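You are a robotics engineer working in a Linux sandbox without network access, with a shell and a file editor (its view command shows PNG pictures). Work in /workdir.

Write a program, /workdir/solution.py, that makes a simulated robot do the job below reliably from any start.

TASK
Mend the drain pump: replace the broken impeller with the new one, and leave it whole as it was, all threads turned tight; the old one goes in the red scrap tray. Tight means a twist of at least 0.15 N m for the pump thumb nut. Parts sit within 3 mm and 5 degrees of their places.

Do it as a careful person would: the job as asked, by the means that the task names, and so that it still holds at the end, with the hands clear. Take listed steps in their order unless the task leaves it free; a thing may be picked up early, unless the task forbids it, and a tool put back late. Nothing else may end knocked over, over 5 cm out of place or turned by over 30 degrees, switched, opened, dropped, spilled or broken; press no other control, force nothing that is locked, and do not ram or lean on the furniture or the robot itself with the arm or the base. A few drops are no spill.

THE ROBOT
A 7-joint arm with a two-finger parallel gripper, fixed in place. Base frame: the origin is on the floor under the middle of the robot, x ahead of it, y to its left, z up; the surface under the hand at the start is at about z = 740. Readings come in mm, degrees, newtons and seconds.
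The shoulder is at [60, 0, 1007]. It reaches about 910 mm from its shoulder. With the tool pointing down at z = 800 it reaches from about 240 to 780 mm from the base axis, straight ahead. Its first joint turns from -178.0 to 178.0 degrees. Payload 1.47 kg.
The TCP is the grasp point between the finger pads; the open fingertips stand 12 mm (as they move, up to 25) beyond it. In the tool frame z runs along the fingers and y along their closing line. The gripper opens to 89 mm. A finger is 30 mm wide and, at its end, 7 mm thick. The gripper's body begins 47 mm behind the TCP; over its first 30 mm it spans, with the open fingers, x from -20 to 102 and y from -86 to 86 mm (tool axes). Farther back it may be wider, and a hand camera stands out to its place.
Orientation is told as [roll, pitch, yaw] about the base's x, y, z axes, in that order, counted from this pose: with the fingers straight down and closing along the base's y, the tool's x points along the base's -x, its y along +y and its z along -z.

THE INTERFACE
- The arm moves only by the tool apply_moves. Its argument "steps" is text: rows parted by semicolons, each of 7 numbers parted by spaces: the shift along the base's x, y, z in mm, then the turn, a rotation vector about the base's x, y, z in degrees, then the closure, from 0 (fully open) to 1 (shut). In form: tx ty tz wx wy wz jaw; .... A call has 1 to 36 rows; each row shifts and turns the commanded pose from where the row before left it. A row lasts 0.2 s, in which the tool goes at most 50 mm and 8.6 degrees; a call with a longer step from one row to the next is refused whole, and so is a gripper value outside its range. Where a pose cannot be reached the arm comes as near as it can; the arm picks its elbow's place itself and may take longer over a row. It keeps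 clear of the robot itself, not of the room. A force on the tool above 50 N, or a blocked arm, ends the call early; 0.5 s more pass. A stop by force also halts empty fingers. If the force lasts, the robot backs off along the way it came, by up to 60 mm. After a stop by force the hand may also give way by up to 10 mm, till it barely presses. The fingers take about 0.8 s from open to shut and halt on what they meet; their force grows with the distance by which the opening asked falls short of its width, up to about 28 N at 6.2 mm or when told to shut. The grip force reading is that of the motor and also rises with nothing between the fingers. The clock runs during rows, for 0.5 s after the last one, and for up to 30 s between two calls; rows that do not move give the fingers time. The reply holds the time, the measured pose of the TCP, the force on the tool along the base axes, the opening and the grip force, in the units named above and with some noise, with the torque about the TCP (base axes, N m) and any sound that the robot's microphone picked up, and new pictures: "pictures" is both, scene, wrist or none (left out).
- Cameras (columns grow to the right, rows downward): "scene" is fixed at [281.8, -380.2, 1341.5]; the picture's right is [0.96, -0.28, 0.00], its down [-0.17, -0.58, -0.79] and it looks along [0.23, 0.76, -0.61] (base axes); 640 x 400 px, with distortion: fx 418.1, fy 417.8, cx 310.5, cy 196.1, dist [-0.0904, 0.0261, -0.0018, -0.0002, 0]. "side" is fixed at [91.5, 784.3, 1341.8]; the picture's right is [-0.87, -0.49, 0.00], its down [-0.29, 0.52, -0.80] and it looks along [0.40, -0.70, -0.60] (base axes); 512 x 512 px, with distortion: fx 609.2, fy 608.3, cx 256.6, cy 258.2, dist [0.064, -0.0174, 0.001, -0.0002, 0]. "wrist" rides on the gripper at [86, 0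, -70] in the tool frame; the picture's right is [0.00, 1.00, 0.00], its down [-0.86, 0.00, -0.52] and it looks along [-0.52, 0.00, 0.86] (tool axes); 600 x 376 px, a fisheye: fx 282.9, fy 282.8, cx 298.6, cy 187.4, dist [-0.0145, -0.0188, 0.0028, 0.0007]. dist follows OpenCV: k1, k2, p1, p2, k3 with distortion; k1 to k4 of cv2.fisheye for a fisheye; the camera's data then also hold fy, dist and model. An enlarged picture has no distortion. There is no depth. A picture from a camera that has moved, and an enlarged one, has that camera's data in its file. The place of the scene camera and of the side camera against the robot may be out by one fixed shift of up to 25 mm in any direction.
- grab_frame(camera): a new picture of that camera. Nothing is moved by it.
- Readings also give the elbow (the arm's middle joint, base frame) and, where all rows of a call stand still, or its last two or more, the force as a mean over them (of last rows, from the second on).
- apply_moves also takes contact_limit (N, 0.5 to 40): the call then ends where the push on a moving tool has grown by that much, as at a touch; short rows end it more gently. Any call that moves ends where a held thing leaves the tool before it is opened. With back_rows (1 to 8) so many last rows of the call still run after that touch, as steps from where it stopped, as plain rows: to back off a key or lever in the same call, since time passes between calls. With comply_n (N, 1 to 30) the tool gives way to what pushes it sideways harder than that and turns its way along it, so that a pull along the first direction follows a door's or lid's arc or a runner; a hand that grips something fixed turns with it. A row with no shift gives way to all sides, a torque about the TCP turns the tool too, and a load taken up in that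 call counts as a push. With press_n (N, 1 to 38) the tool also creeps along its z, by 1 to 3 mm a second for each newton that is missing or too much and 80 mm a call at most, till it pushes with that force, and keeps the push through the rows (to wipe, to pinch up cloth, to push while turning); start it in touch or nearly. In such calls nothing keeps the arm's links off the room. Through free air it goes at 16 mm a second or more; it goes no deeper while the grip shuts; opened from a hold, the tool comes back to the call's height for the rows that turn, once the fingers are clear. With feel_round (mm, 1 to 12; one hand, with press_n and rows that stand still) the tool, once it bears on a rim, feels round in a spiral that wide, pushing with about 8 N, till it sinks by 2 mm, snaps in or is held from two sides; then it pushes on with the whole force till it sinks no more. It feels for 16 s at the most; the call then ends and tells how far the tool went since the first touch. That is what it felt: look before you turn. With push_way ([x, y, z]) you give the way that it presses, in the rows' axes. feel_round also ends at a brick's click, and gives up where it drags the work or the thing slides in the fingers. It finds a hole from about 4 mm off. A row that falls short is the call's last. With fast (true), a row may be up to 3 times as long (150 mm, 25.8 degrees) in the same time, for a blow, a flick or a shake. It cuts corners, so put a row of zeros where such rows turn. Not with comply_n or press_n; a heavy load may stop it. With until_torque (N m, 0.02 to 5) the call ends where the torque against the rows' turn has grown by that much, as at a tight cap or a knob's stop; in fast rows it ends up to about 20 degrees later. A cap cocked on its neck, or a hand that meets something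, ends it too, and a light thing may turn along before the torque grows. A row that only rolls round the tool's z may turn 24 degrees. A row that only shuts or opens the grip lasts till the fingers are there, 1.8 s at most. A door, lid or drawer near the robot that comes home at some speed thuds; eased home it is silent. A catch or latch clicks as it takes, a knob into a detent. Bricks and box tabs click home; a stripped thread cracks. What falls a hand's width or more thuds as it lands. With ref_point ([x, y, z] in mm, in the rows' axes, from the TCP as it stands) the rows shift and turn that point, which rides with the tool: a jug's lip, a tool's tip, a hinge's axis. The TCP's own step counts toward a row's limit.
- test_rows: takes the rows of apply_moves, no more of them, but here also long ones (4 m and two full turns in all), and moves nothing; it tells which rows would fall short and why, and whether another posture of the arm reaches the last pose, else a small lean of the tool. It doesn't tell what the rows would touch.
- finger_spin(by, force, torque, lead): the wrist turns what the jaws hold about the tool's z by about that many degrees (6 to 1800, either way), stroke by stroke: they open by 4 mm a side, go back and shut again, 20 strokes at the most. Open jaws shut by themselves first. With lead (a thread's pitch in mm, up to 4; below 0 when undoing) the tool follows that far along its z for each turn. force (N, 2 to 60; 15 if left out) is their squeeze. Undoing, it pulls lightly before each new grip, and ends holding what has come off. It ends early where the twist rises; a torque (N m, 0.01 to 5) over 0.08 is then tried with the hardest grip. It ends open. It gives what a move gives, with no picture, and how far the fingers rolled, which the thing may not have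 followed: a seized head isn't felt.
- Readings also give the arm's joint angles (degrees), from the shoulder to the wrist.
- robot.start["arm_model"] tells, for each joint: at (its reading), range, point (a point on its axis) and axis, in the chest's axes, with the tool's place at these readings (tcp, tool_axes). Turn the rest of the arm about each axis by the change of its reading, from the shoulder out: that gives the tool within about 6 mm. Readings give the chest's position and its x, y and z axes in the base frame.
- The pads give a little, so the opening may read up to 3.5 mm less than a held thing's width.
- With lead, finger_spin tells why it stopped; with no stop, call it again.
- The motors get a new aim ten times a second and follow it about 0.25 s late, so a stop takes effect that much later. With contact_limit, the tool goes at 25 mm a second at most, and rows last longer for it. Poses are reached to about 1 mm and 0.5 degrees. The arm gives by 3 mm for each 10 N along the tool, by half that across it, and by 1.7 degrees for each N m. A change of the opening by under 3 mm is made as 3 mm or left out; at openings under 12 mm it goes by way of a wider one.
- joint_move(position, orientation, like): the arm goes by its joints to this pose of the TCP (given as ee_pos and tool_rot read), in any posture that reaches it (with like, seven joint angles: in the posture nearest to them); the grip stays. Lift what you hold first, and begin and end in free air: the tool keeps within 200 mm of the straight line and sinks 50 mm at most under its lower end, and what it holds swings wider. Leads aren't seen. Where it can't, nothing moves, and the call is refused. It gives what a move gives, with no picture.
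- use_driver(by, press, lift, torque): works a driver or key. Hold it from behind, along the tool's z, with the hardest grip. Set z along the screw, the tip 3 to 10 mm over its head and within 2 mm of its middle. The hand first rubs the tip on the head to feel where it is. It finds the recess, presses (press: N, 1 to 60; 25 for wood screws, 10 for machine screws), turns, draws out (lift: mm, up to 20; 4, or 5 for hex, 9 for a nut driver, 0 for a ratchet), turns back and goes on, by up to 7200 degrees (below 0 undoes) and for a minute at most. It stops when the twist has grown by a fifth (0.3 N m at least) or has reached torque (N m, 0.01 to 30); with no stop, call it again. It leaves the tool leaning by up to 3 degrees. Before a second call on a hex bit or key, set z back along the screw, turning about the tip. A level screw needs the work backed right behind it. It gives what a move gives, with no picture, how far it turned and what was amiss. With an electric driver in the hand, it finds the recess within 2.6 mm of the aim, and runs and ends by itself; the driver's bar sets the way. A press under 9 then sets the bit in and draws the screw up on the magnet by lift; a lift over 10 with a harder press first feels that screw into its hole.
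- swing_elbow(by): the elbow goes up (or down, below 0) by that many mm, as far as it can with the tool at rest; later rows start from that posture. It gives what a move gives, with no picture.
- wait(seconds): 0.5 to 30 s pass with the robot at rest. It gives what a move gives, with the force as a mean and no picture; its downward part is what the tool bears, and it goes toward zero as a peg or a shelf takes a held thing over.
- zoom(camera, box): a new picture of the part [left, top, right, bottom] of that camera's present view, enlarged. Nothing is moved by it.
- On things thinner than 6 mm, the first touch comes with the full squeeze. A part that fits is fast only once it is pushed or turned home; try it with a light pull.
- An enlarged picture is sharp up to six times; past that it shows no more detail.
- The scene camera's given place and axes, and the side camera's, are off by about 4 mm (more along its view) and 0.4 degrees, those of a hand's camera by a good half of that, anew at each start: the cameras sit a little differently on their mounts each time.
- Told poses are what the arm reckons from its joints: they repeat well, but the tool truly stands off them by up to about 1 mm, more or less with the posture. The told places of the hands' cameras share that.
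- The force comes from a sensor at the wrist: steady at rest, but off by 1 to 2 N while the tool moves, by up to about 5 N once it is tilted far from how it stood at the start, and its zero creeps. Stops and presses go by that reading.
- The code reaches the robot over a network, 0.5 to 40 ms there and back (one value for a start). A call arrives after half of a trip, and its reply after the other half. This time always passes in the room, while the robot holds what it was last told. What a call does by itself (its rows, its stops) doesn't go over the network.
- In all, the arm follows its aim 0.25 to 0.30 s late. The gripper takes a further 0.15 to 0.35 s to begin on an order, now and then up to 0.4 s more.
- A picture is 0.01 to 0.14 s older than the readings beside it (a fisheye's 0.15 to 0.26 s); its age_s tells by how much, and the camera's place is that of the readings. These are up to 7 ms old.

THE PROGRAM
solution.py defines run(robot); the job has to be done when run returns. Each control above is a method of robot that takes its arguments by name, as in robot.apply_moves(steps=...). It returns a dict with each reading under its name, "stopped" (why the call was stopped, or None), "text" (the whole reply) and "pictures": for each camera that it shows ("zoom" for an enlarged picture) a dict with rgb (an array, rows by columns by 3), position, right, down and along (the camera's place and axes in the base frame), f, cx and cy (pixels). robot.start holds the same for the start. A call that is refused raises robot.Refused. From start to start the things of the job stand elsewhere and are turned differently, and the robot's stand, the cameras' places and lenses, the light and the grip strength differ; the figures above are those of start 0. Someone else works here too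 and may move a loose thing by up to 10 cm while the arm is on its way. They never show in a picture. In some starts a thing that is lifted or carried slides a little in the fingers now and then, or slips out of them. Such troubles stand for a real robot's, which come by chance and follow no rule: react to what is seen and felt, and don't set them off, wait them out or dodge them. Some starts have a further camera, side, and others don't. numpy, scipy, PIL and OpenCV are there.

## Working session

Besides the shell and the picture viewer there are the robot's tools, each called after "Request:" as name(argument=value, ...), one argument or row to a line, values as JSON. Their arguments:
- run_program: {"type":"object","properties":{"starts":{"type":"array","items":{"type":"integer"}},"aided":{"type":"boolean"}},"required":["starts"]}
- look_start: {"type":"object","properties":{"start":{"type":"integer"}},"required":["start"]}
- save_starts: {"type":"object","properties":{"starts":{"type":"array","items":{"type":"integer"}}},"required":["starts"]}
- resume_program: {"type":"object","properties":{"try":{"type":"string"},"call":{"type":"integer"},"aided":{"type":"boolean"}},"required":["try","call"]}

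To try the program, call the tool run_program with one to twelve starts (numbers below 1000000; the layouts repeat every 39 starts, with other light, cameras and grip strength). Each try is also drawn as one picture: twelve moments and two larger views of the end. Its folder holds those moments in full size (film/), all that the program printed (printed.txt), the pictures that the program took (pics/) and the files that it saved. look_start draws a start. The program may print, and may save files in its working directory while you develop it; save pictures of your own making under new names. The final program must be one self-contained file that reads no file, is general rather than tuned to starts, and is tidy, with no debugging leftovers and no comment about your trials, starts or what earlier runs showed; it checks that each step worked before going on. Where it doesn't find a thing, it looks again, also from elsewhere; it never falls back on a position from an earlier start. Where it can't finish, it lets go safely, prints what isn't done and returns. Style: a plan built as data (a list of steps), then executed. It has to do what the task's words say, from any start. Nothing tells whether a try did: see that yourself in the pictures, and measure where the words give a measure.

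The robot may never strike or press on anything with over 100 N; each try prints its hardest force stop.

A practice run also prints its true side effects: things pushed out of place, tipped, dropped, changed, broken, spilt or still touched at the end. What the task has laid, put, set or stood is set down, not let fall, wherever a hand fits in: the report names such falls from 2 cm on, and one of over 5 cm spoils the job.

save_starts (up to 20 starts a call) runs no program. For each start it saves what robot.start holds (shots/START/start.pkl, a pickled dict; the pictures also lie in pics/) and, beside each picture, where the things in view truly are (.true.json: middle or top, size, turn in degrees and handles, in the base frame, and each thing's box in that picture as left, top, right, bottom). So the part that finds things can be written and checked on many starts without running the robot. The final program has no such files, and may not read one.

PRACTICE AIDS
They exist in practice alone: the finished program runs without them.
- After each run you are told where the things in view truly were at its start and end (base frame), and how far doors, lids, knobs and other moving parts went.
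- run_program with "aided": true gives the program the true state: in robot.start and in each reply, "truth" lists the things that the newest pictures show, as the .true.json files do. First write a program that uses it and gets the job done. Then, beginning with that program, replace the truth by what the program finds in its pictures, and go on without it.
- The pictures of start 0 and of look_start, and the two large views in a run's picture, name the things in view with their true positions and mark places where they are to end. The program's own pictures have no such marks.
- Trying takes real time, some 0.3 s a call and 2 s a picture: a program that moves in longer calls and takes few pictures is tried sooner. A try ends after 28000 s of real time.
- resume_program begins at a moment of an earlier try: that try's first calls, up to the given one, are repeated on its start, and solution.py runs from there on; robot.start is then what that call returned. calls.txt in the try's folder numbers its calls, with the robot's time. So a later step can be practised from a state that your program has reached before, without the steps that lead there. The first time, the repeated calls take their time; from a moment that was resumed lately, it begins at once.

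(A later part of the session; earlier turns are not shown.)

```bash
        raise Trouble(f'there is no room to put the {part.name} down')

    def set_down(self, place, yaw):
        """Lower the held part and let it go. Returns False, still holding it, if something is in the way."""
        part = self.held
        self.measure_grip()
        for _ in range(2):
            if self.arm.feel_to(raised(self.resting_hand(place, yaw), -5), 3.5) < 5 + 8:
                pose = self.held_pose()
                part.fallen = part.fallen or tilt_of(pose) > 4
                part.pose = pose if part.fallen else frame([*pose[:2, 3], place[2]], yaw_of(pose))
                self.release(part)
                return True
        return False

    def park(self):
        """Put the held part on the table. Returns whether it is known to stand upright."""
        part, refused = self.held, []
        for _ in range(4):
            place, yaw = self.parking_spot(refused)
            self.carry(raised(self.resting_hand(place, yaw), 24))
            if self.set_down(place, yaw):
                if part.fallen:
                    self.locate(part)
                return not part.fallen
            refused.append(place)
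        raise Trouble(f'the {part.name} could not be put down')

    def scrap(self):
        """Put the held part in the middle of the scrap tray. Returns whether it is then seen in there."""
        part, middle = self.held, self.bench.scrap_tray[:3, 3] + [0, 0, TRAY_FLOOR]
        yaw = self.free_yaw(middle, self.obstacles())
        yaw = easy_yaw(middle) if yaw is None else yaw
        self.carry(raised(self.resting_hand(middle, yaw), 24))
        view = self.arm.look()
        view.screens += placed(part.solids, self.held_pose())
        rgb, seen = view.colours_at(grid(middle, 30, 2.0))
        if not (is_red(rgb)[seen].sum() >= 0.6 * seen.sum() and self.set_down(middle, yaw)):
            self.park()
        return self.is_scrapped(part)

    def set_on(self, part):
        """Lower the held part over its studs or shaft, aiming by pictures of both. Returns whether it went on."""
        def over_seat(height):
            return raised(self.home(part, self.grip), height)

        def is_on():
            return self.arm.position[2] < over_seat(part.loose + 1.5)[2, 3]

        self.carry(over_seat(part.entry + 10))
        for _ in range(5):
            if not (self.measure_grip() and self.measure_pump()):
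                return False
            if part.solids is NUT:
                self.measure_stud(part)
            if gap(self.arm.hand, over_seat(part.entry + 10)) < 4:
                self.arm.go(over_seat(part.entry + 3), 5.0)
                self.arm.feel_to(over_seat(-2), 5.0, 1.5)
                if not is_on():
                    self.arm.feel_round()
                if is_on():
                    return True
                self.arm.feel_to(raised(self.arm.aim, over_seat(part.entry + 4)[2, 3] - self.arm.aim[2, 3]), 10.0)
            self.arm.go(over_seat(part.entry + 10), 10.0, rest=2)
        return False

    def mount(self):
        """Put the held part on the pump, pressing an impeller till it snaps. Returns whether it is then seen there."""
        def has_snapped():
            return 'snap' in self.arm.sounds

        part, self.arm.sounds = self.held, ''
        if tilt_of(self.grip.pose) > 4 or abs(wrist_turn(self.home(part, self.grip))) > 150:
            self.park()
            return False
        if not self.set_on(part):
            self.park()
            self.refind_pump()
            return False
        fast = 'impeller' not in part.name or has_snapped() or self.arm.bear(-1, 42, has_snapped)
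        part.pose = self.held_pose()
        self.release(part)
        return self.sits_on_pump(part) and fast and part.rest == part.loose

    def moving(self, part, action):
        """Pick a part and do something with it, till that has worked. If it slips out of the fingers, find it again."""
        for _ in range(12):
            try:
                self.pick(part)
                if part.mounted:
                    self.lift_off(part)
                if action():
                    return
            except Dropped:
                print(f'The {part.name} slipped out of the fingers.')
                part.pose, part.mounted, part.fallen = self.held_pose(), False, True
                self.release(part)
                if apart(part.pose[:3, 3], (self.pump @ part.seat)[:3, 3]) < 30:
                    self.sits_on_pump(part)
        raise Trouble(f'the {part.name} could not be brought to its place')

    # ------------------------------------------------------------ the threads

    def take_nut(self, nut, wrist):
        """Grip a nut on its stud, with the wrist turned to begin a stroke."""
        def hand():
            place = (self.pump @ nut.seat)[:3, 3] + [0, 0, nut.hold + nut.rest]
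            return frame(place, easy_yaw(place) + wrist)

        self.grip = usual_grips(nut)[0]
        if length(self.arm.position - hand()[:3, 3]) < 6:
            self.arm.open_to(self.grip.width + 9)
            self.arm.roll(wrist - wrist_turn(self.arm.aim))
            self.arm.resume_aim()
            self.arm.go(hand(), rest=0)
            if self.arm.grip(self.grip.width):
                return
            self.release(nut)
        for _ in range(4):
            self.arm.open_to(self.grip.width + GAPE)
            self.travel(raised(hand(), 28))
            if self.measure_part(nut, []):
                self.arm.go(raised(hand(), 20), 10.0)
                if self.arm.feel_to(hand(), 5.0, 3.0) < 2.5 and self.arm.grip(self.grip.width):
                    return
                self.release(nut)
        raise Trouble(f'the {nut.name} could not be gripped on its stud')

    def comes_away(self):
        """Try the held thing with a light pull, and set it back."""
        start = self.arm.position[2]
        self.arm.shift([0, 0, 2.5], stride=1.5, rest=2)
        loose = self.arm.position[2] - start > 1.3
        self.arm.shift([0, 0, -2.5], stride=1.5)
        return loose

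    def unscrew(self, name):
        nut = self.parts[name]
        for _ in range(24):
            self.take_nut(nut, -STROKE / 2)
            self.arm.roll(STROKE, STROKE_LEAD)
            nut.rest = min(nut.rest + STROKE_LEAD, THREAD_LENGTH)
            if nut.rest == THREAD_LENGTH and self.comes_away():
                self.release(nut)
                return
        raise Trouble(f'the {name} does not come off its thread')

    def screw_down(self, name):
        nut = self.parts[name]
        for _ in range(24):
            self.take_nut(nut, STROKE / 2)
            self.arm.shift([0, 0, -0.7])
            snug = self.arm.roll(-STROKE, -STROKE_LEAD, until_torque=SNUG)
            nut.rest = max(nut.rest - STROKE_LEAD, 0)
            if snug and nut.rest < 1:
                self.release(nut)
                nut.rest = 0
                return
        raise Trouble(f'the {name} does not draw down')

    def tighten(self, name):
        """Turn the nut as hard as the fingers can, then test that it withstands the twist."""
        nut = self.parts[name]
        for _ in range(8):
            self.take_nut(nut, STROKE / 2)
            self.arm.roll(-STROKE / 2)
            if self.arm.holds_twist(TIGHT):
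                self.release(nut)
                return
        raise Trouble(f'the {name} does not get tight')

    # ------------------------------------------------------------ the plan's steps

    def fetch(self, name):
        """Find a part and, if the hand can only reach it leaning, stand it nearer."""
        part = self.parts[name]
        self.locate(part)
        if tilt_of(self.choose_grip(part).pose) > 4:
            self.moving(part, self.park)

    def take_off(self, name):
        self.moving(self.parts[name], self.park)

    def throw_out(self, name):
        self.moving(self.parts[name], self.scrap)

    def put_on(self, name):
        self.moving(self.parts[name], self.mount)

    def leave(self):
        """Put down what is still held, and take the hand clear."""
        if self.held:
            part = self.held
            with suppress(Trouble, Dropped):
                self.arm.feel_to(raised(self.arm.aim, TABLE_Z - self.arm.position[2]), 3.5) if part.mounted else self.park()
            if self.held:
                with suppress(Dropped):
                    self.arm.feel_to(raised(self.arm.aim, TABLE_Z - self.arm.position[2]), 3.5)
                self.release(part)
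        self.arm.open_to(self.arm.opening + 12)
        self.arm.rise_to(TABLE_Z + 250)


PLAN = [
    ('find the pump', Job.find_pump),
    ('measure the pump', Job.calibrate),
    ('bring the new impeller within reach', Job.fetch, 'new impeller'),
    ('undo the first nut', Job.unscrew, 'first nut'),
    ('take the first nut off', Job.take_off, 'first nut'),
    ('undo the second nut', Job.unscrew, 'second nut'),
    ('take the second nut off', Job.take_off, 'second nut'),
    ('take the cover off', Job.take_off, 'cover'),
    ('take the housing off', Job.take_off, 'housing'),
    ('put the old impeller in the scrap tray', Job.throw_out, 'old impeller'),
    ('press the new impeller on', Job.put_on, 'new impeller'),
    ('put the housing on', Job.put_on, 'housing'),
    ('put the cover on', Job.put_on, 'cover'),
    ('put the first nut on', Job.put_on, 'first nut'),
    ('screw the first nut down', Job.screw_down, 'first nut'),
    ('put the second nut on', Job.put_on, 'second nut'),
    ('screw the second nut down', Job.screw_down, 'second nut'),
    ('tighten the first nut', Job.tighten, 'first nut'),
    ('tighten the second nut', Job.tighten, 'second nut'),
]


def run(robot):
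    job = Job(robot)
    for i, (_, step, *arguments) in enumerate(PLAN):
        try:
            step(job, *arguments)
        except (Trouble, Dropped, robot.Refused) as trouble:
            print(f'Stopped: {trouble}. Not done: ' + '; '.join(item[0] for item in PLAN[i:]) + '.')
            break
    else:
        print('The pump is mended.')
    with suppress(Trouble, Dropped, robot.Refused):
        job.leave()
E
sed -i "s#g='src/g_job.py'#g='src/h_job.py'; p='src/g_grips.py'; b='src/b_solids.py'; c='src/c_parts.py'; d='src/d_vision.py'; f='src/f_bench.py'; a='src/a_head.py'#" dev/ed.py
python3 - <<'E'
exec(open('/workdir/dev/ed.py').read())
sub(g,'''        if self.held:
            part = self.held
            with suppress(Trouble, Dropped):
                self.arm.feel_to(raised(self.arm.aim, TABLE_Z - self.arm.position[2]), 3.5) if part.mounted else self.park()
            if self.held:
                with suppress(Dropped):
                    self.arm.feel_to(raised(self.arm.aim, TABLE_Z - self.arm.position[2]), 3.5)
                self.release(part)
''','''        if self.held and not self.held.mounted:
            with suppress(Trouble, Dropped):
                self.park()
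        if self.held:
            with suppress(Dropped):
                self.arm.feel_to(raised(self.arm.aim, TABLE_Z - self.arm.position[2]), 3.5)
            self.release(self.held)
''')
sub('dev/hooks.py',"y, l = yaw_and_lean(s.grip); note('    GRIP', np.round(s.grip[:3, 3], 2)","y, l = yaw_and_lean(s.grip.pose); note('    GRIP', np.round(s.grip.pose[:3, 3], 2)")
sub('dev/hooks.py',"not in ('<genexpr>', 'search')","not in ('<genexpr>', '<listcomp>', 'search', 'fit_any_way')")
open('dev/hooks.py','a').write('''_faw = fit_any_way
def fit_any_way(views, part, middle):
    t = _tm.time(); r = _faw(views, part, middle)
    note('    ANYWAY', part.name, np.round(middle), '->', np.round(part.middle(r.pose), 1), 'tilt %.0f az %.0f score %.2f (%.0fs)' % (tilt_of(r.pose), bearing(r.pose[:3, 2]), r.score, _tm.time() - t)); return r
_cg = Job.choose_grip
def _choose(s, part, failed=()):
    t = _tm.time(); g = _cg(s, part, failed); h = g.hand_at(part.pose)
    if tilt_of(g.pose) > 1: note('    CHOSEN w', g.width, 'tilt0 %.0f' % tilt_of(part.pose), 'hand tilt %.0f wrist %.0f' % (tilt_of(h), wrist_turn(h)), 'after %.0f' % tilt_of(g.standing_lean() @ g.pose), np.round(g.pose[:3, 3], 1), '(%.0fs)' % (_tm.time() - t))
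    return g
Job.choose_grip = _choose
_lo = Job.look_near
def _look(s, part, place):
    _pk.dump(dict(pump=s.pump, parts={k: (p.mounted, p.rest, p.pose, p.fallen) for k, p in s.parts.items()}, part=part.name, place=place), open('s%03d.pkl' % _n[0], 'wb')); return _lo(s, part, place)
Job.look_near = _look
''')
E
cat > /tmp/t.py <<'E'
exec(open('/workdir/dev/lib.py').read())
d='/workdir/runs/025_start58'
vs=[view(d+'/v%03d.pkl'%i) for i in range(6)]
j=Job.__new__(Job); j.parts=make_parts(); j.held=None
b=j.bench=Bench(vs); j.pump=frame([455,294,740],-110); b.mark_tall(j.pump)
def show(p,pose):
    p.pose=pose; p.mounted=False; t=time.time()
    try: g=j.choose_grip(p)
    except Trouble as e: print(p.name,'tilt',round(tilt_of(pose)),e); return
    h=g.hand_at(pose); hz=dict(p.handles); 
    print(p.name,'r',round(apart(pose[:3,3],SHOULDER)),'tilt',round(tilt_of(pose)),'w',g.width,'lean',round(tilt_of(h)),'wrist',round(wrist_turn(h)),'after',round(tilt_of(g.standing_lean()@g.pose)),'place lean',round(tilt_of(g.standing_lean())),'handle x,depth',np.round(moved(g.pose,[0,0,hz[g.width]])[[0,2]]+[0,finger_reach(g.width)],1),'low %.1f'%(cloud(g.solids(),h)[:,2].min()-740),'%.1fs'%(time.time()-t))
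    p.pose=None
for r,y in ((740,0),(780,20),(820,45),(860,10),(880,30),(900,0),(910,45)): show(j.parts['new impeller'],frame([*(SHOULDER+r*heading(60))[:2],744],y))
def lying(p,tilt,az,spin=0):
    P=frame(yaw=az)@frame(yaw=spin,lean=(0,tilt)); return frame([480,-100,740-cloud(p.solids,P)[:,2].min()])@P
for n,ts in (('first nut',((90,0),(180,0))),('new impeller',((128,45),(180,0))),('old impeller',((124,90),)),('cover',((122,70),(180,0))),('housing',((180,0),(90,60),(90,270),(95,140)))):
    for t,s in ts:
        for az in (0,100): show(j.parts[n],lying(j.parts[n],t,az,s))
E
python3 /tmp/t.py
```

```text
new impeller r 740 tilt 0 w 15 lean 10 wrist -15 after 0 place lean 10 handle x,depth [9.  5.9] low 16.5 0.6s
new impeller r 780 tilt 0 w 15 lean 20 wrist 0 after 0 place lean 20 handle x,depth [9.  6.6] low 15.1 0.6s
new impeller r 820 tilt 0 w 15 lean 35 wrist 30 after 0 place lean 35 handle x,depth [7.5 7.9] low 12.5 0.6s
new impeller r 860 tilt 0 w 15 lean 40 wrist 0 after 0 place lean 40 handle x,depth [7.5 7.6] low 12.6 0.6s
new impeller r 880 tilt 0 w 15 lean 55 wrist 0 after 0 place lean 55 handle x,depth [9.  5.8] low 15.0 0.7s
new impeller tilt 0 the hand cannot get at the new impeller
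new impeller tilt 0 the hand cannot get at the new impeller
first nut r 432 tilt 90 w 23.7 lean 25 wrist 13 after 10 place lean 55 handle x,depth [-4.5  6.1] low 2.3 0.1s
first nut r 432 tilt 90 w 23.7 lean 55 wrist -70 after 10 place lean 25 handle x,depth [7.5 6.7] low 2.0 0.1s
first nut r 432 tilt 0 w 23.7 lean 0 wrist 13 after 0 place lean 0 handle x,depth [0. 8.] low -331.0 0.0s
first nut r 432 tilt 0 w 23.7 lean 0 wrist -7 after 0 place lean 0 handle x,depth [0. 8.] low -331.0 0.0s
new impeller r 432 tilt 128 w 40 lean 25 wrist 13 after 48 place lean 55 handle x,depth [7.5 8. ] low 3.6 0.1s
new impeller r 432 tilt 128 w 40 lean 55 wrist -68 after 48 place lean 25 handle x,depth [ 7.5 11.8] low 6.7 0.1s
new impeller r 432 tilt 0 w 15 lean 0 wrist 13 after 0 place lean 0 handle x,depth [0.  5.4] low -336.6 0.0s
new impeller r 432 tilt 0 w 15 lean 0 wrist 23 after 0 place lean 0 handle x,depth [0.  5.4] low -336.6 0.0s
old impeller r 432 tilt 124 w 40 lean 25 wrist 13 after 44 place lean 55 handle x,depth [7.5 7.1] low 3.6 0.1s
old impeller r 432 tilt 124 w 40 lean 55 wrist -68 after 44 place lean 25 handle x,depth [ 7.5 10.8] low 6.5 0.1s
cover r 432 tilt 122 w 26.5 lean 25 wrist 13 after 42 place lean 55 handle x,depth [-1.5  6.8] low 2.5 0.0s
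cover r 432 tilt 122 w 26.5 lean 55 wrist -71 after 42 place lean 25 handle x,depth [ 7.5 10. ] low 2.1 0.0s
cover r 432 tilt 0 w 26.5 lean 0 wrist 13 after 0 place lean 0 handle x,depth [ 0.  19.4] low -319.4 0.0s
cover r 432 tilt 0 w 26.5 lean 0 wrist 113 after 0 place lean 0 handle x,depth [ 0.  19.4] low -319.4 0.0s
housing r 432 tilt 0 w 58 lean 0 wrist -30 after 0 place lean 0 handle x,depth [ 0. -6.] low -327.4 0.0s
housing r 432 tilt 0 w 58 lean 0 wrist 70 after 0 place lean 0 handle x,depth [ 0. -6.] low -327.4 0.0s
housing r 432 tilt 90 w 58 lean 0 wrist 13 after 35 place lean 55 handle x,depth [-6. 14.] low 42.2 0.1s
housing r 432 tilt 90 w 58 lean 0 wrist 113 after 35 place lean 55 handle x,depth [-6. 14.] low 42.2 0.1s
housing r 432 tilt 90 w 58 lean 20 wrist 13 after 15 place lean 55 handle x,depth [-6.  10.3] low 20.6 0.1s
housing r 432 tilt 90 w 58 lean 20 wrist 112 after 15 place lean 55 handle x,depth [-6.  10.3] low 20.6 0.1s
housing r 432 tilt 95 w 58 lean 10 wrist 13 after 30 place lean 55 handle x,depth [-7.5 14. ] low 38.3 0.1s
housing r 432 tilt 95 w 58 lean 55 wrist -71 after 15 place lean 25 handle x,depth [-12.2   2.8] low 27.6 0.1s
```

```bash
cd /workdir; ls; wc -l src/*; cat dev/build.sh; cat src/a_head.py src/b_solids.py src/c_parts.py
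```

```text
__pycache__
dev
pics
runs
shots
solution.py
src
src_v1
src_v2
start0
view
   99 src/a_head.py
  105 src/b_solids.py
   67 src/c_parts.py
  176 src/d_vision.py
  254 src/e_arm.py
  161 src/f_bench.py
  100 src/g_grips.py
  666 src/h_job.py
 1628 total
#!/bin/bash
cd /workdir; cat src/*.py > solution.py
[ "$1" = final ] || cat dev/hooks.py $1 >> solution.py
python3 -m py_compile solution.py && wc -l solution.py
"""Replace the drain pump's impeller.

The hand camera finds every part by fitting the edges of a simple solid model to its pictures.
Lengths are in mm, angles in degrees, forces in N and twists in N m.
"""
from contextlib import suppress
from copy import copy
from dataclasses import dataclass
from itertools import product

import cv2
import numpy as np
from scipy import ndimage
from scipy.spatial.transform import Rotation

TABLE_Z = 740.0


class Trouble(Exception):
    """A step could not be done."""


class Dropped(Exception):
    """The held part has left the fingers."""


# ---------------------------------------------------------------- geometry

def wrap(angle, period=360.0):
    return (angle + period / 2) % period - period / 2


def heading(angle):
    return np.array([np.cos(np.radians(angle)), np.sin(np.radians(angle)), 0.0])


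def bearing(vector):
    return float(np.degrees(np.arctan2(vector[1], vector[0])))


def length(vector):
    return float(np.linalg.norm(vector))


def apart(points, place):
    """The level distance of each point from a place."""
    return np.linalg.norm(np.subtract(points, place)[..., :2], axis=-1)


def turn(vector):
    return Rotation.from_rotvec(vector, degrees=True).as_matrix()


def frame(position=(0, 0, 0), yaw=0.0, lean=(0, 0)):
    """A pose as a matrix: turned by yaw about z, then leant about a level axis."""
    pose = np.eye(4)
    pose[:3, :3] = turn([lean[0], lean[1], 0]) @ turn([0, 0, yaw])
    pose[:3, 3] = position
    return pose


def yaw_and_lean(pose):
    up = pose[:3, 2]
    axis = np.array([-up[1], up[0], 0.0])
    lean = axis / max(length(axis), 1e-12) * np.degrees(np.arctan2(length(axis), up[2]))
    return bearing((turn(-lean) @ pose[:3, :3])[:, 0]), lean[:2]


def yaw_of(pose):
    return yaw_and_lean(pose)[0]


def tilt_of(pose):
    return length(yaw_and_lean(pose)[1])


def nudged(pose, change):
    """The pose shifted along and turned about its own axes."""
    step = np.eye(4)
    step[:3, :3], step[:3, 3] = turn(change[3:]), change[:3]
    return pose @ step


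def raised(pose, by):
    return frame((0, 0, by)) @ pose


def backed(pose, by):
    return pose @ frame((0, 0, by))


def moved(pose, points):
    return np.asarray(points, float) @ pose[:3, :3].T + pose[:3, 3]


def inverse(pose):
    return np.linalg.inv(pose)


# ---------------------------------------------------------------- solid models

def outline(discs, spacing):
    """Evenly spaced points, with their normals, round the convex hull of discs (x, y, radius)."""
    angles = np.radians(np.arange(0, 360, 7.5 if discs[0][2] > 1 else 90))
    ring = np.stack([np.cos(angles), np.sin(angles)], 1)
    cloud = np.vstack([[x, y] + radius * ring for x, y, radius in discs]).astype(np.float32)
    corners = cv2.convexHull(cloud)[:, 0].astype(float)
    sides = np.roll(corners, -1, 0) - corners
    sizes = np.linalg.norm(sides, axis=1)
    normals = np.stack([sides[:, 1], -sides[:, 0]], 1) / sizes[:, None]
    ends = np.cumsum(sizes)
    count = max(20, int(ends[-1] / spacing))
    along = (np.arange(count) + 0.5) * ends[-1] / count
    side = np.searchsorted(ends, along)
    points = corners[side] + sides[side] * (1 - (ends[side] - along) / sizes[side])[:, None]
    return points, normals[side], np.column_stack([normals, (normals * corners).sum(1)])


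def at_height(points, z):
    return np.column_stack([points, np.broadcast_to(z, len(points))])


class Prism:
    """The convex hull of some discs, extruded along the z of its own pose, with round holes.

    edges names the edges that show in a picture: top, foot, sides, and all for the holes' lower ends too."""

    def __init__(self, discs, low, high, holes=(), edges='top sides', spacing=2.0, pose=None):
        self.low, self.high, self.holes, self.edges = low, high, holes, edges
        self.pose = np.eye(4) if pose is None else pose
        self.rim, self.normals, walls = outline(discs, spacing)
        self.planes = np.vstack([np.insert(walls, 2, 0, 1), [0, 0, 1, high], [0, 0, -1, -low]])
        self.loops = [(self.rim, self.normals), *[outline([hole], spacing)[:2] for hole in holes]]

    def edge_points(self, eye):
        """Points on the edges, and the way that each edge runs, as seen from the eye."""
        points, ways = [np.zeros((0, 3))], [np.zeros((0, 3))]
        for name, z, count in (('top', self.high, None), ('foot', self.low, None if 'all' in self.edges else 1)):
            for loop, normals in self.loops[:count] * (name in self.edges):
                points.append(at_height(loop, z))
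                ways.append(at_height(normals[:, ::-1] * [-1, 1], 0))
        if 'sides' in self.edges:
            facing = ((moved(inverse(self.pose), eye)[:2] - self.rim) * self.normals).sum(1) > 0
            heights = np.arange(self.low + 1, self.high - 0.5, 2.0)
            for i in np.flatnonzero(facing != np.roll(facing, 1)):
                points.append(at_height(np.tile((self.rim[i] + self.rim[i - 1]) / 2, (len(heights), 1)), heights))
                ways.append(np.tile([0.0, 0.0, 1.0], (len(heights), 1)))
        return moved(self.pose, np.vstack(points)), np.vstack(ways) @ self.pose[:3, :3].T

    def distance(self, points):
        """At least how far each point lies outside the prism."""
        return (moved(inverse(self.pose), points) @ self.planes[:, :3].T - self.planes[:, 3]).max(1)

    def hides(self, points, eye, margin):
        """Which of the points are hidden from the eye by this prism, grown by the margin."""
        back = inverse(self.pose)
        points = moved(back, points)
        rays = moved(back, eye) - points
        room = self.planes[:, 3] + margin - points @ self.planes[:, :3].T
        rate = rays @ self.planes[:, :3].T
        share = room / np.where(np.abs(rate) < 1e-9, 1e-9, rate)
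        enter = np.where(rate <= -1e-9, share, 0).max(1).clip(0)
        leave = np.where(rate > -1e-9, share, 1).min(1)
        hidden = enter < leave
        for x, y, radius in self.holes:
            ends = [points[:, :2] + rays[:, :2] * t[:, None] - [x, y] for t in (enter, leave)]
            hidden &= np.maximum(*[np.linalg.norm(end, axis=1) for end in ends]) > radius - margin
        return hidden


def block(x0, x1, y0, y1, low, high, corner=0.3, **more):
    discs = [(x, y, corner) for x in (x0 + corner, x1 - corner) for y in (y0 + corner, y1 - corner)]
    return Prism(discs, low, high, **more)


def rod(radius, low, high, x=0.0, y=0.0, **more):
    return Prism([(x, y, radius)], low, high, **more)


def diamond(middle, end):
    return [(0, 0, middle), (STUD_X, 0, end), (-STUD_X, 0, end)]


def placed(solids, pose):
    """Copies of the solids, carried to a pose."""
    copies = [copy(solid) for solid in solids]
    for solid in copies:
        solid.pose = pose @ solid.pose
    return copies


def with_all_edges(solids):
    copies = placed(solids, np.eye(4))
    for solid in copies:
        solid.edges = 'top foot sides all'
    return copies


def cloud(solids, pose):
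    """Points round both ends of the solids."""
    rims = [moved(solid.pose, at_height(solid.rim, z)) for solid in solids for z in (solid.low, solid.high)]
    return moved(pose, np.vstack(rims))


# ---------------------------------------------------------------- the pump's parts and the hand
# Each part's origin is at the middle of its foot. The pump's x runs along its studs, its outlet points to -y.

STUD_X, STUD_TOP, SHAFT_TOP, PUMP_TOP = 50.0, 115.0, 80.0, 128.0
THREAD_LENGTH, THREAD_PITCH = 6.0, 1.0
SCRAP_TRAY, PARTS_TRAY, TRAY_FLOOR, TRAY_RIM = 130.0, 240.0, 4.0, 14.0
OUTLET_AXIS = frame((0, 0, 12.5), lean=(90, 0))

STUD = rod(3, 88, STUD_TOP - 1, spacing=1)
MOTOR = [
    block(-84.6, 84.6, -54.5, 54.5, 0, 6.3, edges='top', spacing=4),
    block(-33, 33, -30.2, 30.2, 6, 45.2, corner=2, edges='top', spacing=4),
    block(-23, 23, 30.2, 51.3, 6, 40.4, corner=3, edges='top', spacing=3),
    Prism(diamond(34, 12), 54.6, 62, edges='top'),
    rod(21.9, 62, 66.1, edges='top'),
    rod(3, 66, SHAFT_TOP - 1, spacing=1),
    *[rod(6.5, 62, 88, x=x, spacing=1.5) for x in (-STUD_X, STUD_X)],
    *placed([STUD], frame((-STUD_X, 0, 0))), *placed([STUD], frame((STUD_X, 0, 0))),
]
PLATE_TOP = np.array([(x, y, 6.3) for x in range(-78, 79, 6) for y in range(-48, 49, 6)])
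RED_BLOCK = np.array([[(x, y, 40) for x in range(-18, 19, 6)] for y in (40, 44, 48)], float)
HOUSING = [
    rod(29.15, 0, 32, holes=[(0, 0, 23.96)], edges='top foot sides'),
    *[Prism([(x, 0, 9.1), (0.68 * x, 0, 9.1)], 26, 32, holes=[(x, 0, 3.43)], edges='top', spacing=1.2)
      for x in (-STUD_X, STUD_X)],
    rod(9.5, 27, 48, pose=OUTLET_AXIS, edges='sides'),
    rod(9.8, 48, 54, pose=OUTLET_AXIS, edges='top'),
]
COVER = [
    Prism(diamond(29.15, 10.08), 0, 6, holes=[(x, 0, 3.44) for x in (-STUD_X, STUD_X)], edges='top foot'),
    rod(12, 6, 27, edges=''),
    rod(13.2, 27, 29, edges=''),
    rod(11.95, 29, 34.1, holes=[(0, 0, 8.93)], edges='top', spacing=1.5),
]
NUT = [
    rod(7, 0, 9, holes=[(0, 0, 3.28)], edges=''),
    rod(11.53, 9, 21, holes=[(0, 0, 3.28)], edges='top sides', spacing=1.5),
]


def impeller(vanes):
    return [
        rod(20, 0, 3.5, edges='top foot'),
        rod(7.5, 3.5, 22.15, spacing=1.2),
        *[block(6, 19.4, -0.95, 0.95, 3.5, 13.3, edges='top', spacing=1.2, pose=frame(yaw=yaw)) for yaw in vanes],
    ]


def finger_reach(opening):
    """How far the fingertips stand beyond the TCP."""
    return float(np.interp(opening, [0, 18, 27, 36, 44, 62, 89], [24.5, 25.2, 24.9, 24.4, 23.7, 20.7, 12.0]))


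def fingers(opening):
    """The fingers and their links in the hand's frame, whose z points up the tool and whose -x is the camera's side."""
    gap, tip = opening / 2, -finger_reach(opening)
    solids = [block(-15, 15, gap, gap + 8, tip, 47, edges='foot'),
              block(-13, 13, gap + 8, gap + 16, tip + 16, 47, edges='foot'),
              block(-18, 18, gap + 6, gap + 32, tip + 38, 47, edges='foot'),
              block(-18, 18, gap + 6, 86, tip + 52, 60, edges='foot')]
    return solids + placed(solids, frame(yaw=180))


CAMERA_BRACKET = block(-46, 20, -45, 45, 51, 55)
HAND_BODY = [block(-102, 20, -86, 86, 47, 150, corner=10), rod(55, 110, 320)]
```

```bash
cd /workdir; cat src/d_vision.py src/e_arm.py
```

```text
# ---------------------------------------------------------------- pictures and model fitting

def lookup(image, pixels):
    """Bilinear samples of the image at an array of pixels with at least two leading axes."""
    flat = pixels.reshape(pixels.shape[0], -1, 2).astype(np.float32)
    values = cv2.remap(image, flat[..., 0], flat[..., 1], cv2.INTER_LINEAR)
    return values.reshape(pixels.shape[:-1] + image.shape[2:])


def slopes_of(rgb):
    """The colour gradients along columns and rows, as a share of the brightness there."""
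    smooth = cv2.GaussianBlur(rgb.astype(np.float32), (0, 0), 1.0)
    level = cv2.GaussianBlur(smooth.mean(2), (0, 0), 4.0)[..., None] + 40
    return [cv2.Sobel(smooth, cv2.CV_32F, *way) / 8 / level for way in ((1, 0), (0, 1))]


def contrast(dx, dy, normals):
    """How clearly the gradients show an edge with the given normal, from 0 to 1."""
    nx, ny = normals[..., :1], normals[..., 1:2]
    rise = (np.linalg.norm(dx * nx + dy * ny, axis=-1) - np.linalg.norm(dx * ny - dy * nx, axis=-1)).clip(0)
    return (rise / (rise + 0.02)).astype(np.float32)


class View:
    """A picture of the hand camera. mount corrects the camera's told pose; screens are solids in the way."""

    def __init__(self, picture, mount, screens=()):
        self.lens, self.rgb, self.mount, self.screens = picture, picture['rgb'], mount, list(screens)
        axes = np.column_stack([picture['right'], picture['down'], picture['along']])
        self.told = frame(picture['position'])
        self.told[:3, :3] = Rotation.from_matrix(axes).as_matrix()
        self.slopes = slopes_of(self.rgb)

    def camera(self, change=0):
        return nudged(self.told, self.mount + change)

    def project(self, points, change=0):
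        local = moved(inverse(self.camera(change)), points)
        spread, depth = np.maximum(np.hypot(local[..., 0], local[..., 1]), 1e-9), local[..., 2]
        if self.lens.get('model') == 'fisheye':
            angle = np.arctan2(spread, depth)
            scale = angle * np.polyval([*self.lens['dist'][::-1], 1], angle ** 2) / spread
        else:
            scale = 1 / np.maximum(depth, 1e-3)
        focus = [self.lens['f'], self.lens.get('fy', self.lens['f'])]
        return local[..., :2] * scale[..., None] * focus + [self.lens['cx'], self.lens['cy']]

    def shows(self, points):
        """Which points lie inside the picture and are not screened."""
        pixels, eye = self.project(points), self.camera()[:3, 3]
        seen = ((pixels > 3) & (pixels < np.array(self.rgb.shape[1::-1]) - 4)).all(-1)
        for solid in self.screens:
            seen[seen] = ~solid.hides(points[seen], eye, 0.5)
        return seen

    def colours_at(self, cells):
        """The colours at a grid of points, and which of them the picture shows from well above."""
        eye = self.camera()[:3, 3]
        steep = np.linalg.norm(cells[..., :2] - eye[:2], axis=-1) < 1.5 * (eye[2] - cells[..., 2])
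        steep[steep] = self.shows(cells[steep])
        return lookup(self.rgb, self.project(cells)).astype(np.float32), steep

    def edges_of(self, solids, pose):
        """The model's visible edge points, their normals in the picture and the mm that a pixel spans there."""
        eye = moved(inverse(pose), self.camera()[:3, 3])
        found = [solid.edge_points(eye) for solid in solids]
        points, ways = (np.vstack(column) for column in zip(*found))
        owner = np.repeat(np.arange(len(solids)), [len(p) for p, _ in found])
        seen = self.shows(moved(pose, points))
        for i, solid in enumerate(solids):
            for chosen, margin in ((seen & (owner == i), -0.15), (seen & (owner != i), 0.3)):
                seen[chosen] = ~solid.hides(points[chosen], eye, margin)
        points, ways = points[seen], ways[seen]
        pixels = self.project(moved(pose, points))
        run = self.project(moved(pose, points + 0.1 * ways)) - pixels
        normals = run[:, ::-1] * [1, -1] / np.maximum(np.linalg.norm(run, axis=1), 1e-9)[:, None]
        across = np.cross(ways, points - eye)
        across /= np.linalg.norm(across, axis=1)[:, None]
        shift = self.project(moved(pose, points + across)) - pixels
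        return points, normals, 1 / np.abs((shift * normals).sum(1)).clip(0.05)

    def match(self, pixels, normals, grain, reach):
        """For each model edge point the best picture edge within reach: its offset in pixels and its contrast."""
        count = int(np.clip(2 * reach / np.median(grain), 4, 40))
        steps = np.linspace(-2, 2, 2 * count + 1)
        offsets = steps * (reach / grain)[:, None]
        line = pixels[:, None] + offsets[..., None] * normals[:, None]
        aside = (normals[:, ::-1] * [1.5, -1.5])[:, None]
        profile = np.mean([contrast(*(lookup(slope, line + k * aside) for slope in self.slopes), normals[:, None])
                           for k in (-1, 0, 1)], 0)
        left, middle, right = profile[:, :-2], profile[:, 1:-1], profile[:, 2:]
        merit = np.where((middle >= left) & (middle > right), middle * np.exp(-steps[1:-1] ** 2 / 2), 0)
        rows, best = np.arange(len(pixels)), merit.argmax(1)
        left, middle, right = left[rows, best], middle[rows, best], right[rows, best]
        between = 0.5 * (left - right) / np.minimum(left - 2 * middle + right, -1e-9)
        offset = offsets[rows, best + 1] + between.clip(-0.5, 0.5) * (offsets[:, 1] - offsets[:, 0])
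        return offset, np.where(merit[rows, best] > 0, middle, 0)


@dataclass
class Fit:
    pose: np.ndarray
    score: float
    mount_change: np.ndarray


def fit(views, solids, pose, freedom, reaches=(2.5, 1.5, 1.0, 0.6, 0.4, 0.4), mount_freedom=(0,) * 6):
    """Refine a pose till the model's edges lie on the pictures' edges.

    freedom is how far the pose may be off along and about its own axes, mount_freedom the same for the camera.
    The score is the share of the visible edge points that the pictures confirm."""
    spread = np.array([*freedom, *mount_freedom], float)
    free, change, score = np.flatnonzero(spread), np.zeros(12), 0.0
    for reach in reaches:
        slopes, errors, clarity, grains = [], [], [], []
        now = nudged(pose, change[:6])
        for view in views:
            points, normals, grain = view.edges_of(solids, now)
            if len(points) < 8:
                continue
            pixels = view.project(moved(now, points), change[6:])
            offset, strength = view.match(pixels, normals, grain, max(reach, np.median(grain)))
            trials = [change + 0.01 * np.eye(12)[i] for i in free]
            shifts = [view.project(moved(nudged(pose, t[:6]), points), t[6:]) - pixels for t in trials]
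            slopes.append(np.stack([(s * normals).sum(1) * grain / 0.01 for s in shifts], 1))
            errors.append(offset * grain)
            clarity.append(strength)
            grains.append(grain)
        if not errors:
            return Fit(pose, 0.0, change[6:])
        slopes, errors, clarity, grains = (np.concatenate(column) for column in (slopes, errors, clarity, grains))
        step, prior = np.zeros(len(free)), 1 / spread[free] ** 2
        for _ in range(4):
            weights = clarity / (1 + ((errors - slopes @ step) / (0.7 * grains.clip(reach))) ** 2) ** 2
            step = np.linalg.solve(slopes.T * weights @ slopes + np.diag(prior),
                                   slopes.T * weights @ errors - prior * change[free])
        change[free] += step
        score = float(np.mean((np.abs(errors - slopes @ step) < 0.8 * grains.clip(0.55)) * (clarity / 0.4).clip(0, 1)))
    return Fit(nudged(pose, change[:6]), score, change[6:])


def sweep(view, solids, pose, span, turns, keep=4, step=None):
    """Of the pose's turns, shifted about on a grid, those at which the picture shows most of the edges."""
    step = step or max(1.0, span / 10)
    ticks = np.arange(-span, span + step / 2, step)
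    shifts = at_height(np.stack(np.meshgrid(ticks, ticks), -1).reshape(-1, 2), 0) @ pose[:3, :3].T
    maps, scores = None, np.zeros((len(turns), len(shifts)))
    for i, turned in enumerate(pose @ turns):
        points, normals, grain = view.edges_of(solids, turned)
        if len(points) < 8:
            continue
        if maps is None:
            size = 2 * int(0.7 * step / np.median(grain)) + 3
            maps = [contrast(*view.slopes, heading(22.5 * k)) for k in range(8)]
            maps = [cv2.blur(cv2.dilate(m, np.ones((size, size), np.uint8)), (size, size)) for m in maps]
        bins = np.round(np.degrees(np.arctan2(normals[:, 1], normals[:, 0])) / 22.5).astype(int) % 8
        pixels = view.project(moved(turned, points)[:, None] + shifts)
        scores[i] = sum(lookup(maps[k], pixels[bins == k]).sum(0) for k in set(bins)) / len(points)
    scores = scores.reshape(len(turns), len(ticks), len(ticks))
    peaks = np.where(scores == ndimage.maximum_filter(scores, 3), scores, 0).reshape(len(turns), -1)
    best = np.unravel_index(np.argsort(-peaks, axis=None)[:keep], peaks.shape)
    return [frame(shifts[k]) @ pose @ turns[i] for i, k in zip(*best)]


def spins(yaws):
    return np.array([frame(yaw=yaw) for yaw in yaws])


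def search(view, solids, pose, span, yaws, freedom):
    """The best fit of the model within a span and some turns of the given pose."""
    starts = sweep(view, solids, pose, span, spins(yaws))
    if span > 20:
        starts = [sweep(view, solids, start, span / 7, spins(range(-6, 7, 2)), keep=1)[0] for start in starts]
    return max((fit([view], solids, start, freedom) for start in [pose, *starts]), key=lambda found: found.score)


# ---------------------------------------------------------------- the arm

SHOULDER = np.array([60.0, 0.0, 1007.0])
WRIST_REACH = 646.0
FULL_OPENING = 89.0
HIGH_UP = 1090.0
FARTHEST = 960.0
LEANS = range(-25, 56, 5)  # about the closing line; at the low end the camera comes near the table
GAPE = 16.0                # by which the fingers open wider than a part


def outward(position):
    return bearing(np.asarray(position) - SHOULDER)


def easy_yaw(position):
    """The hand's yaw at which the last joint is in the middle of its range: the camera points away from the robot."""
    return outward(position) - 180


def wrist_turn(hand):
    return wrap(yaw_of(hand) - easy_yaw(hand[:3, 3]))


def lean_out(position, angle):
    """The lean that points the fingers away from the robot."""
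    return angle * heading(outward(position) - 90)[:2]


def spare_reach(hand):
    """How much farther the arm could stretch at this pose of the hand."""
    up = hand[:3, 2]
    away = hand[:3, 3] + 247 * up - SHOULDER
    across = away - up * (away @ up)
    return WRIST_REACH - length(away - 76 * across / length(across))


def reachable(hand):
    """The same pose, leant outward about the TCP as far as it takes to reach it."""
    leant = hand.copy()
    for angle in np.arange(0, 50, 0.25):
        leant[:3, :3] = frame(lean=lean_out(hand[:3, 3], angle))[:3, :3] @ hand[:3, :3]
        if spare_reach(leant) >= 0:
            return leant
    return hand


def between(start, goal, share):
    """The pose that lies a share of the way from one pose to another close by."""
    pose = frame(start[:3, 3] + share * (goal - start)[:3, 3])
    pose[:3, :3] = turn(share * turn_from(start, goal)) @ start[:3, :3]
    return pose


def turn_from(start, goal):
    return Rotation.from_matrix(goal[:3, :3] @ start[:3, :3].T).as_rotvec(degrees=True)


def gap(one, other):
    """How far two poses are apart, a degree counting as a mm."""
    return length([*(one - other)[:3, 3], *turn_from(one, other)])


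class Arm:
    """Moves the hand. aim is the commanded pose, which the measured one follows to about half a mm."""

    def __init__(self, robot):
        self.robot, self.reply = robot, robot.start
        self.aim, self.jaw = self.hand, float(np.clip(1 - self.opening / FULL_OPENING, 0, 1))
        self.width_held, self.sounds = None, ''
        self.mount = np.zeros(6)
        self.lens = robot.grab_frame(camera='wrist')['pictures']['wrist']
        self.camera_in_hand = inverse(self.hand) @ View(self.lens, self.mount).told

    @property
    def hand(self):
        pose = frame(self.reply['ee_pos'])
        pose[:3, :3] = Rotation.from_euler('xyz', self.reply['tool_rot'], degrees=True).as_matrix()
        return pose

    @property
    def position(self):
        return np.array(self.reply['ee_pos'], float)

    @property
    def force(self):
        return np.array(self.reply.get('mean force', self.reply['contact_force']), float)

    @property
    def opening(self):
        return self.reply['opening']

    def note(self, reply):
        """Take in a reply. Returns why its call was stopped, if it was."""
        self.reply = reply
        self.sounds += ' '.join(line for line in reply['text'].splitlines() if line.startswith('heard'))
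        return reply['stopped'] or ''

    def follow(self, poses, rest=0, **stops):
        """Run through the poses, a row each, then rest for some rows. Returns why it was stopped, if it was."""
        poses = [*poses, *(poses[-1:] or [self.aim]) * rest]
        for first in range(0, len(poses), 36):
            path = [self.aim, *poses[first:first + 36]]
            rows = [(*(after - before)[:3, 3], *turn_from(before, after), self.jaw) for before, after in zip(path, path[1:])]
            text = '; '.join(' '.join(f'{value:.4f}' for value in row) for row in rows)
            stopped = self.note(self.robot.apply_moves(steps=text, **stops))
            self.track(path, stopped)
            if self.width_held and (self.opening < self.width_held - 4 or 'left the tool' in stopped):
                self.width_held = None
                raise Dropped('the held part left the fingers')
            if stopped:
                return stopped
        return None

    def track(self, path, stopped):
        """Work out where a call has left the commanded pose; in free air the measured pose corrects it."""
        hand, self.aim = self.hand, path[-1]
        if 'on the row' in stopped:
            passed = [between(*ends, share) for ends in zip(path, path[1:]) for share in np.linspace(0, 1, 9)]
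            self.aim = min(passed, key=lambda pose: gap(pose, hand))
        elif stopped or (gap(self.aim, hand) > 4 and length(self.force) < 3):
            self.aim = hand
        elif gap(path[0], path[-1]) > 2 and gap(path[-2], path[-1]) < 5 and length(self.force) < 1.5:
            self.aim = between(self.aim, hand, 0.25)

    def resume_aim(self):
        """With open fingers, draw the commanded position halfway to the measured one."""
        self.aim = frame((self.hand - self.aim)[:3, 3] / 2) @ self.aim

    def path_to(self, goal, stride):
        """Poses up to the goal, turning the hand the way that keeps the last joint within its range."""
        start, (yaw, lean), (_, goal_lean) = self.aim[:3, 3], yaw_and_lean(self.aim), yaw_and_lean(goal)
        wound = easy_yaw(start) - self.reply['joint angles'][6]
        yaw, goal_yaw = wound + wrap(yaw - wound), easy_yaw(goal[:3, 3]) + wrist_turn(goal)
        shift, spin, tip = goal[:3, 3] - start, goal_yaw - yaw, goal_lean - lean
        count = int(max(length(shift) / stride, np.hypot(spin, length(tip)) / 8)) + 1
        return [frame(start + share * shift, yaw + share * spin, lean + share * tip)
                for share in np.linspace(0, 1, count + 1)[1:]]

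    def go(self, goal, stride=40.0, rest=1):
        """Move through free air."""
        goal = reachable(goal)
        for _ in range(3):
            stopped = self.follow(self.path_to(goal, stride), rest)
            if gap(self.hand, goal) < 5:
                return
            if stopped and length(self.force) > 10:
                break
        raise Trouble(f'the hand did not get to {np.round(goal[:3, 3])}')

    def go_through(self, poses, stride=30.0):
        """Move through free air by way of poses that lie close together."""
        steps = []
        for start, end in zip([self.aim, *poses], map(reachable, poses)):
            start = steps[-1] if steps else start
            count = int(max(length((end - start)[:3, 3]) / stride, length(turn_from(start, end)) / 8.3)) + 1
            steps += [between(start, end, share) for share in np.linspace(0, 1, count + 1)[1:]]
        self.follow(steps, rest=1)
        if gap(self.hand, steps[-1]) > 5:
            raise Trouble(f'the hand did not get to {np.round(steps[-1][:3, 3])}')

    def feel_to(self, goal, limit=4.0, stride=2.0):
        """Move slowly, stopping at a touch. Returns how far short of the goal the hand stays."""
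        goal = reachable(goal)
        self.follow(self.path_to(goal, stride), contact_limit=limit)
        return length(self.position - goal[:3, 3])

    def shift(self, by, stride=10.0, rest=0, **stops):
        shares = np.linspace(0, 1, int(length(by) / stride) + 2)[1:]
        return self.follow([frame(share * np.asarray(by)) @ self.aim for share in shares], rest, **stops)

    def roll(self, by, rise=0.0, stride=23.0, rest=0, **stops):
        """Turn about the tool's axis, anticlockwise as seen from above."""
        shares = np.linspace(0, 1, int(abs(by) / stride) + 2)[1:]
        return self.follow([raised(self.aim @ frame(yaw=share * by), share * rise) for share in shares], rest, **stops)

    def feel_round(self):
        """Press the held part down lightly and circle with it till it sinks onto its studs."""
        self.follow([], rest=10, press_n=6, feel_round=3)
        self.aim = self.hand

    def holds_twist(self, twist):
        """Whether what is between the fingers withstands this twist, clockwise. Ends open."""
        stopped = self.note(self.robot.finger_spin(by=60, force=28, torque=twist, lead=THREAD_PITCH))
        self.aim, self.jaw, self.width_held = self.hand, 1 - self.opening / FULL_OPENING, None
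        return 'torque asked' in stopped

    def pause(self):
        self.follow([], rest=3)

    def rise_to(self, height):
        if self.position[2] < height - 2:
            self.go(raised(self.aim, height - self.aim[2, 3]), rest=0)

    def bear(self, way, force, done):
        """Pull (way 1) or push (way -1) straight, harder and harder up to the force, till done() holds.

        The arm bends under the load, so each step also takes out the side force. Ends unloaded."""
        finished = False
        for _ in range(60):
            stopped = self.shift([*np.clip(0.2 * self.force[:2], -1.5, 1.5), 1.5 * way])
            finished = done()
            if stopped or finished or abs(self.force[2]) > force:
                break
        if abs(self.force[2]) > 3:
            self.shift((self.hand - self.aim)[:3, 3], stride=4.0)
        return finished

    def right_posture(self):
        """Turning the hand lets the elbow sink to one side, and leaning it may turn the wrist over; undo both."""
        if abs(self.reply['joint angles'][4]) > 100:
            self.follow(self.path_to(raised(self.aim, max(0, HIGH_UP - self.aim[2, 3])), 40.0))
            side = outward(self.position)
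            place = [*(SHOULDER + 420 * heading(side))[:2], HIGH_UP]
            like = [side, 10, 0, 90, 0, 80, 0]
            self.note(self.robot.joint_move(position=place, orientation=[0, 0, wrap(side - 180)], like=like))
            self.aim = self.hand
        for _ in range(12):
            height = self.reply['elbow'][2]
            if abs(self.reply['joint angles'][2]) < 30:
                return
            self.note(self.robot.swing_elbow(by=12))
            if self.reply['elbow'][2] < height + 3:
                return

    def open_to(self, opening):
        self.jaw, self.width_held = float(np.clip(1 - opening / FULL_OPENING, 0, 1)), None
        self.follow([], rest=1)

    def grip(self, width):
        """Shut the fingers. Returns whether they hold something of that width."""
        self.jaw = 1.0
        self.follow([], rest=1)
        self.pause()
        return -3.5 < self.opening - width < 2

    def screens(self):
        return placed([*fingers(self.opening), CAMERA_BRACKET], self.hand)

    def look(self):
        return View(self.robot.grab_frame(camera='wrist')['pictures']['wrist'], self.mount, self.screens())

    def look_at(self, points):
        """An enlarged picture of the part of the view that holds the points."""
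        whole = View(self.lens, self.mount)
        whole.told = self.hand @ self.camera_in_hand
        pixels, size = whole.project(points), self.lens['rgb'].shape[1::-1]
        low, high = pixels.min(0) - 6, pixels.max(0) + 6
        low = np.clip(low, 0, np.subtract(size, 40))
        high = np.clip(high, low + 40, size)
        reply = self.robot.zoom(camera='wrist', box=[int(v) for v in (*low, *high)])
        return View(reply['pictures']['zoom'], self.mount, self.screens())
```

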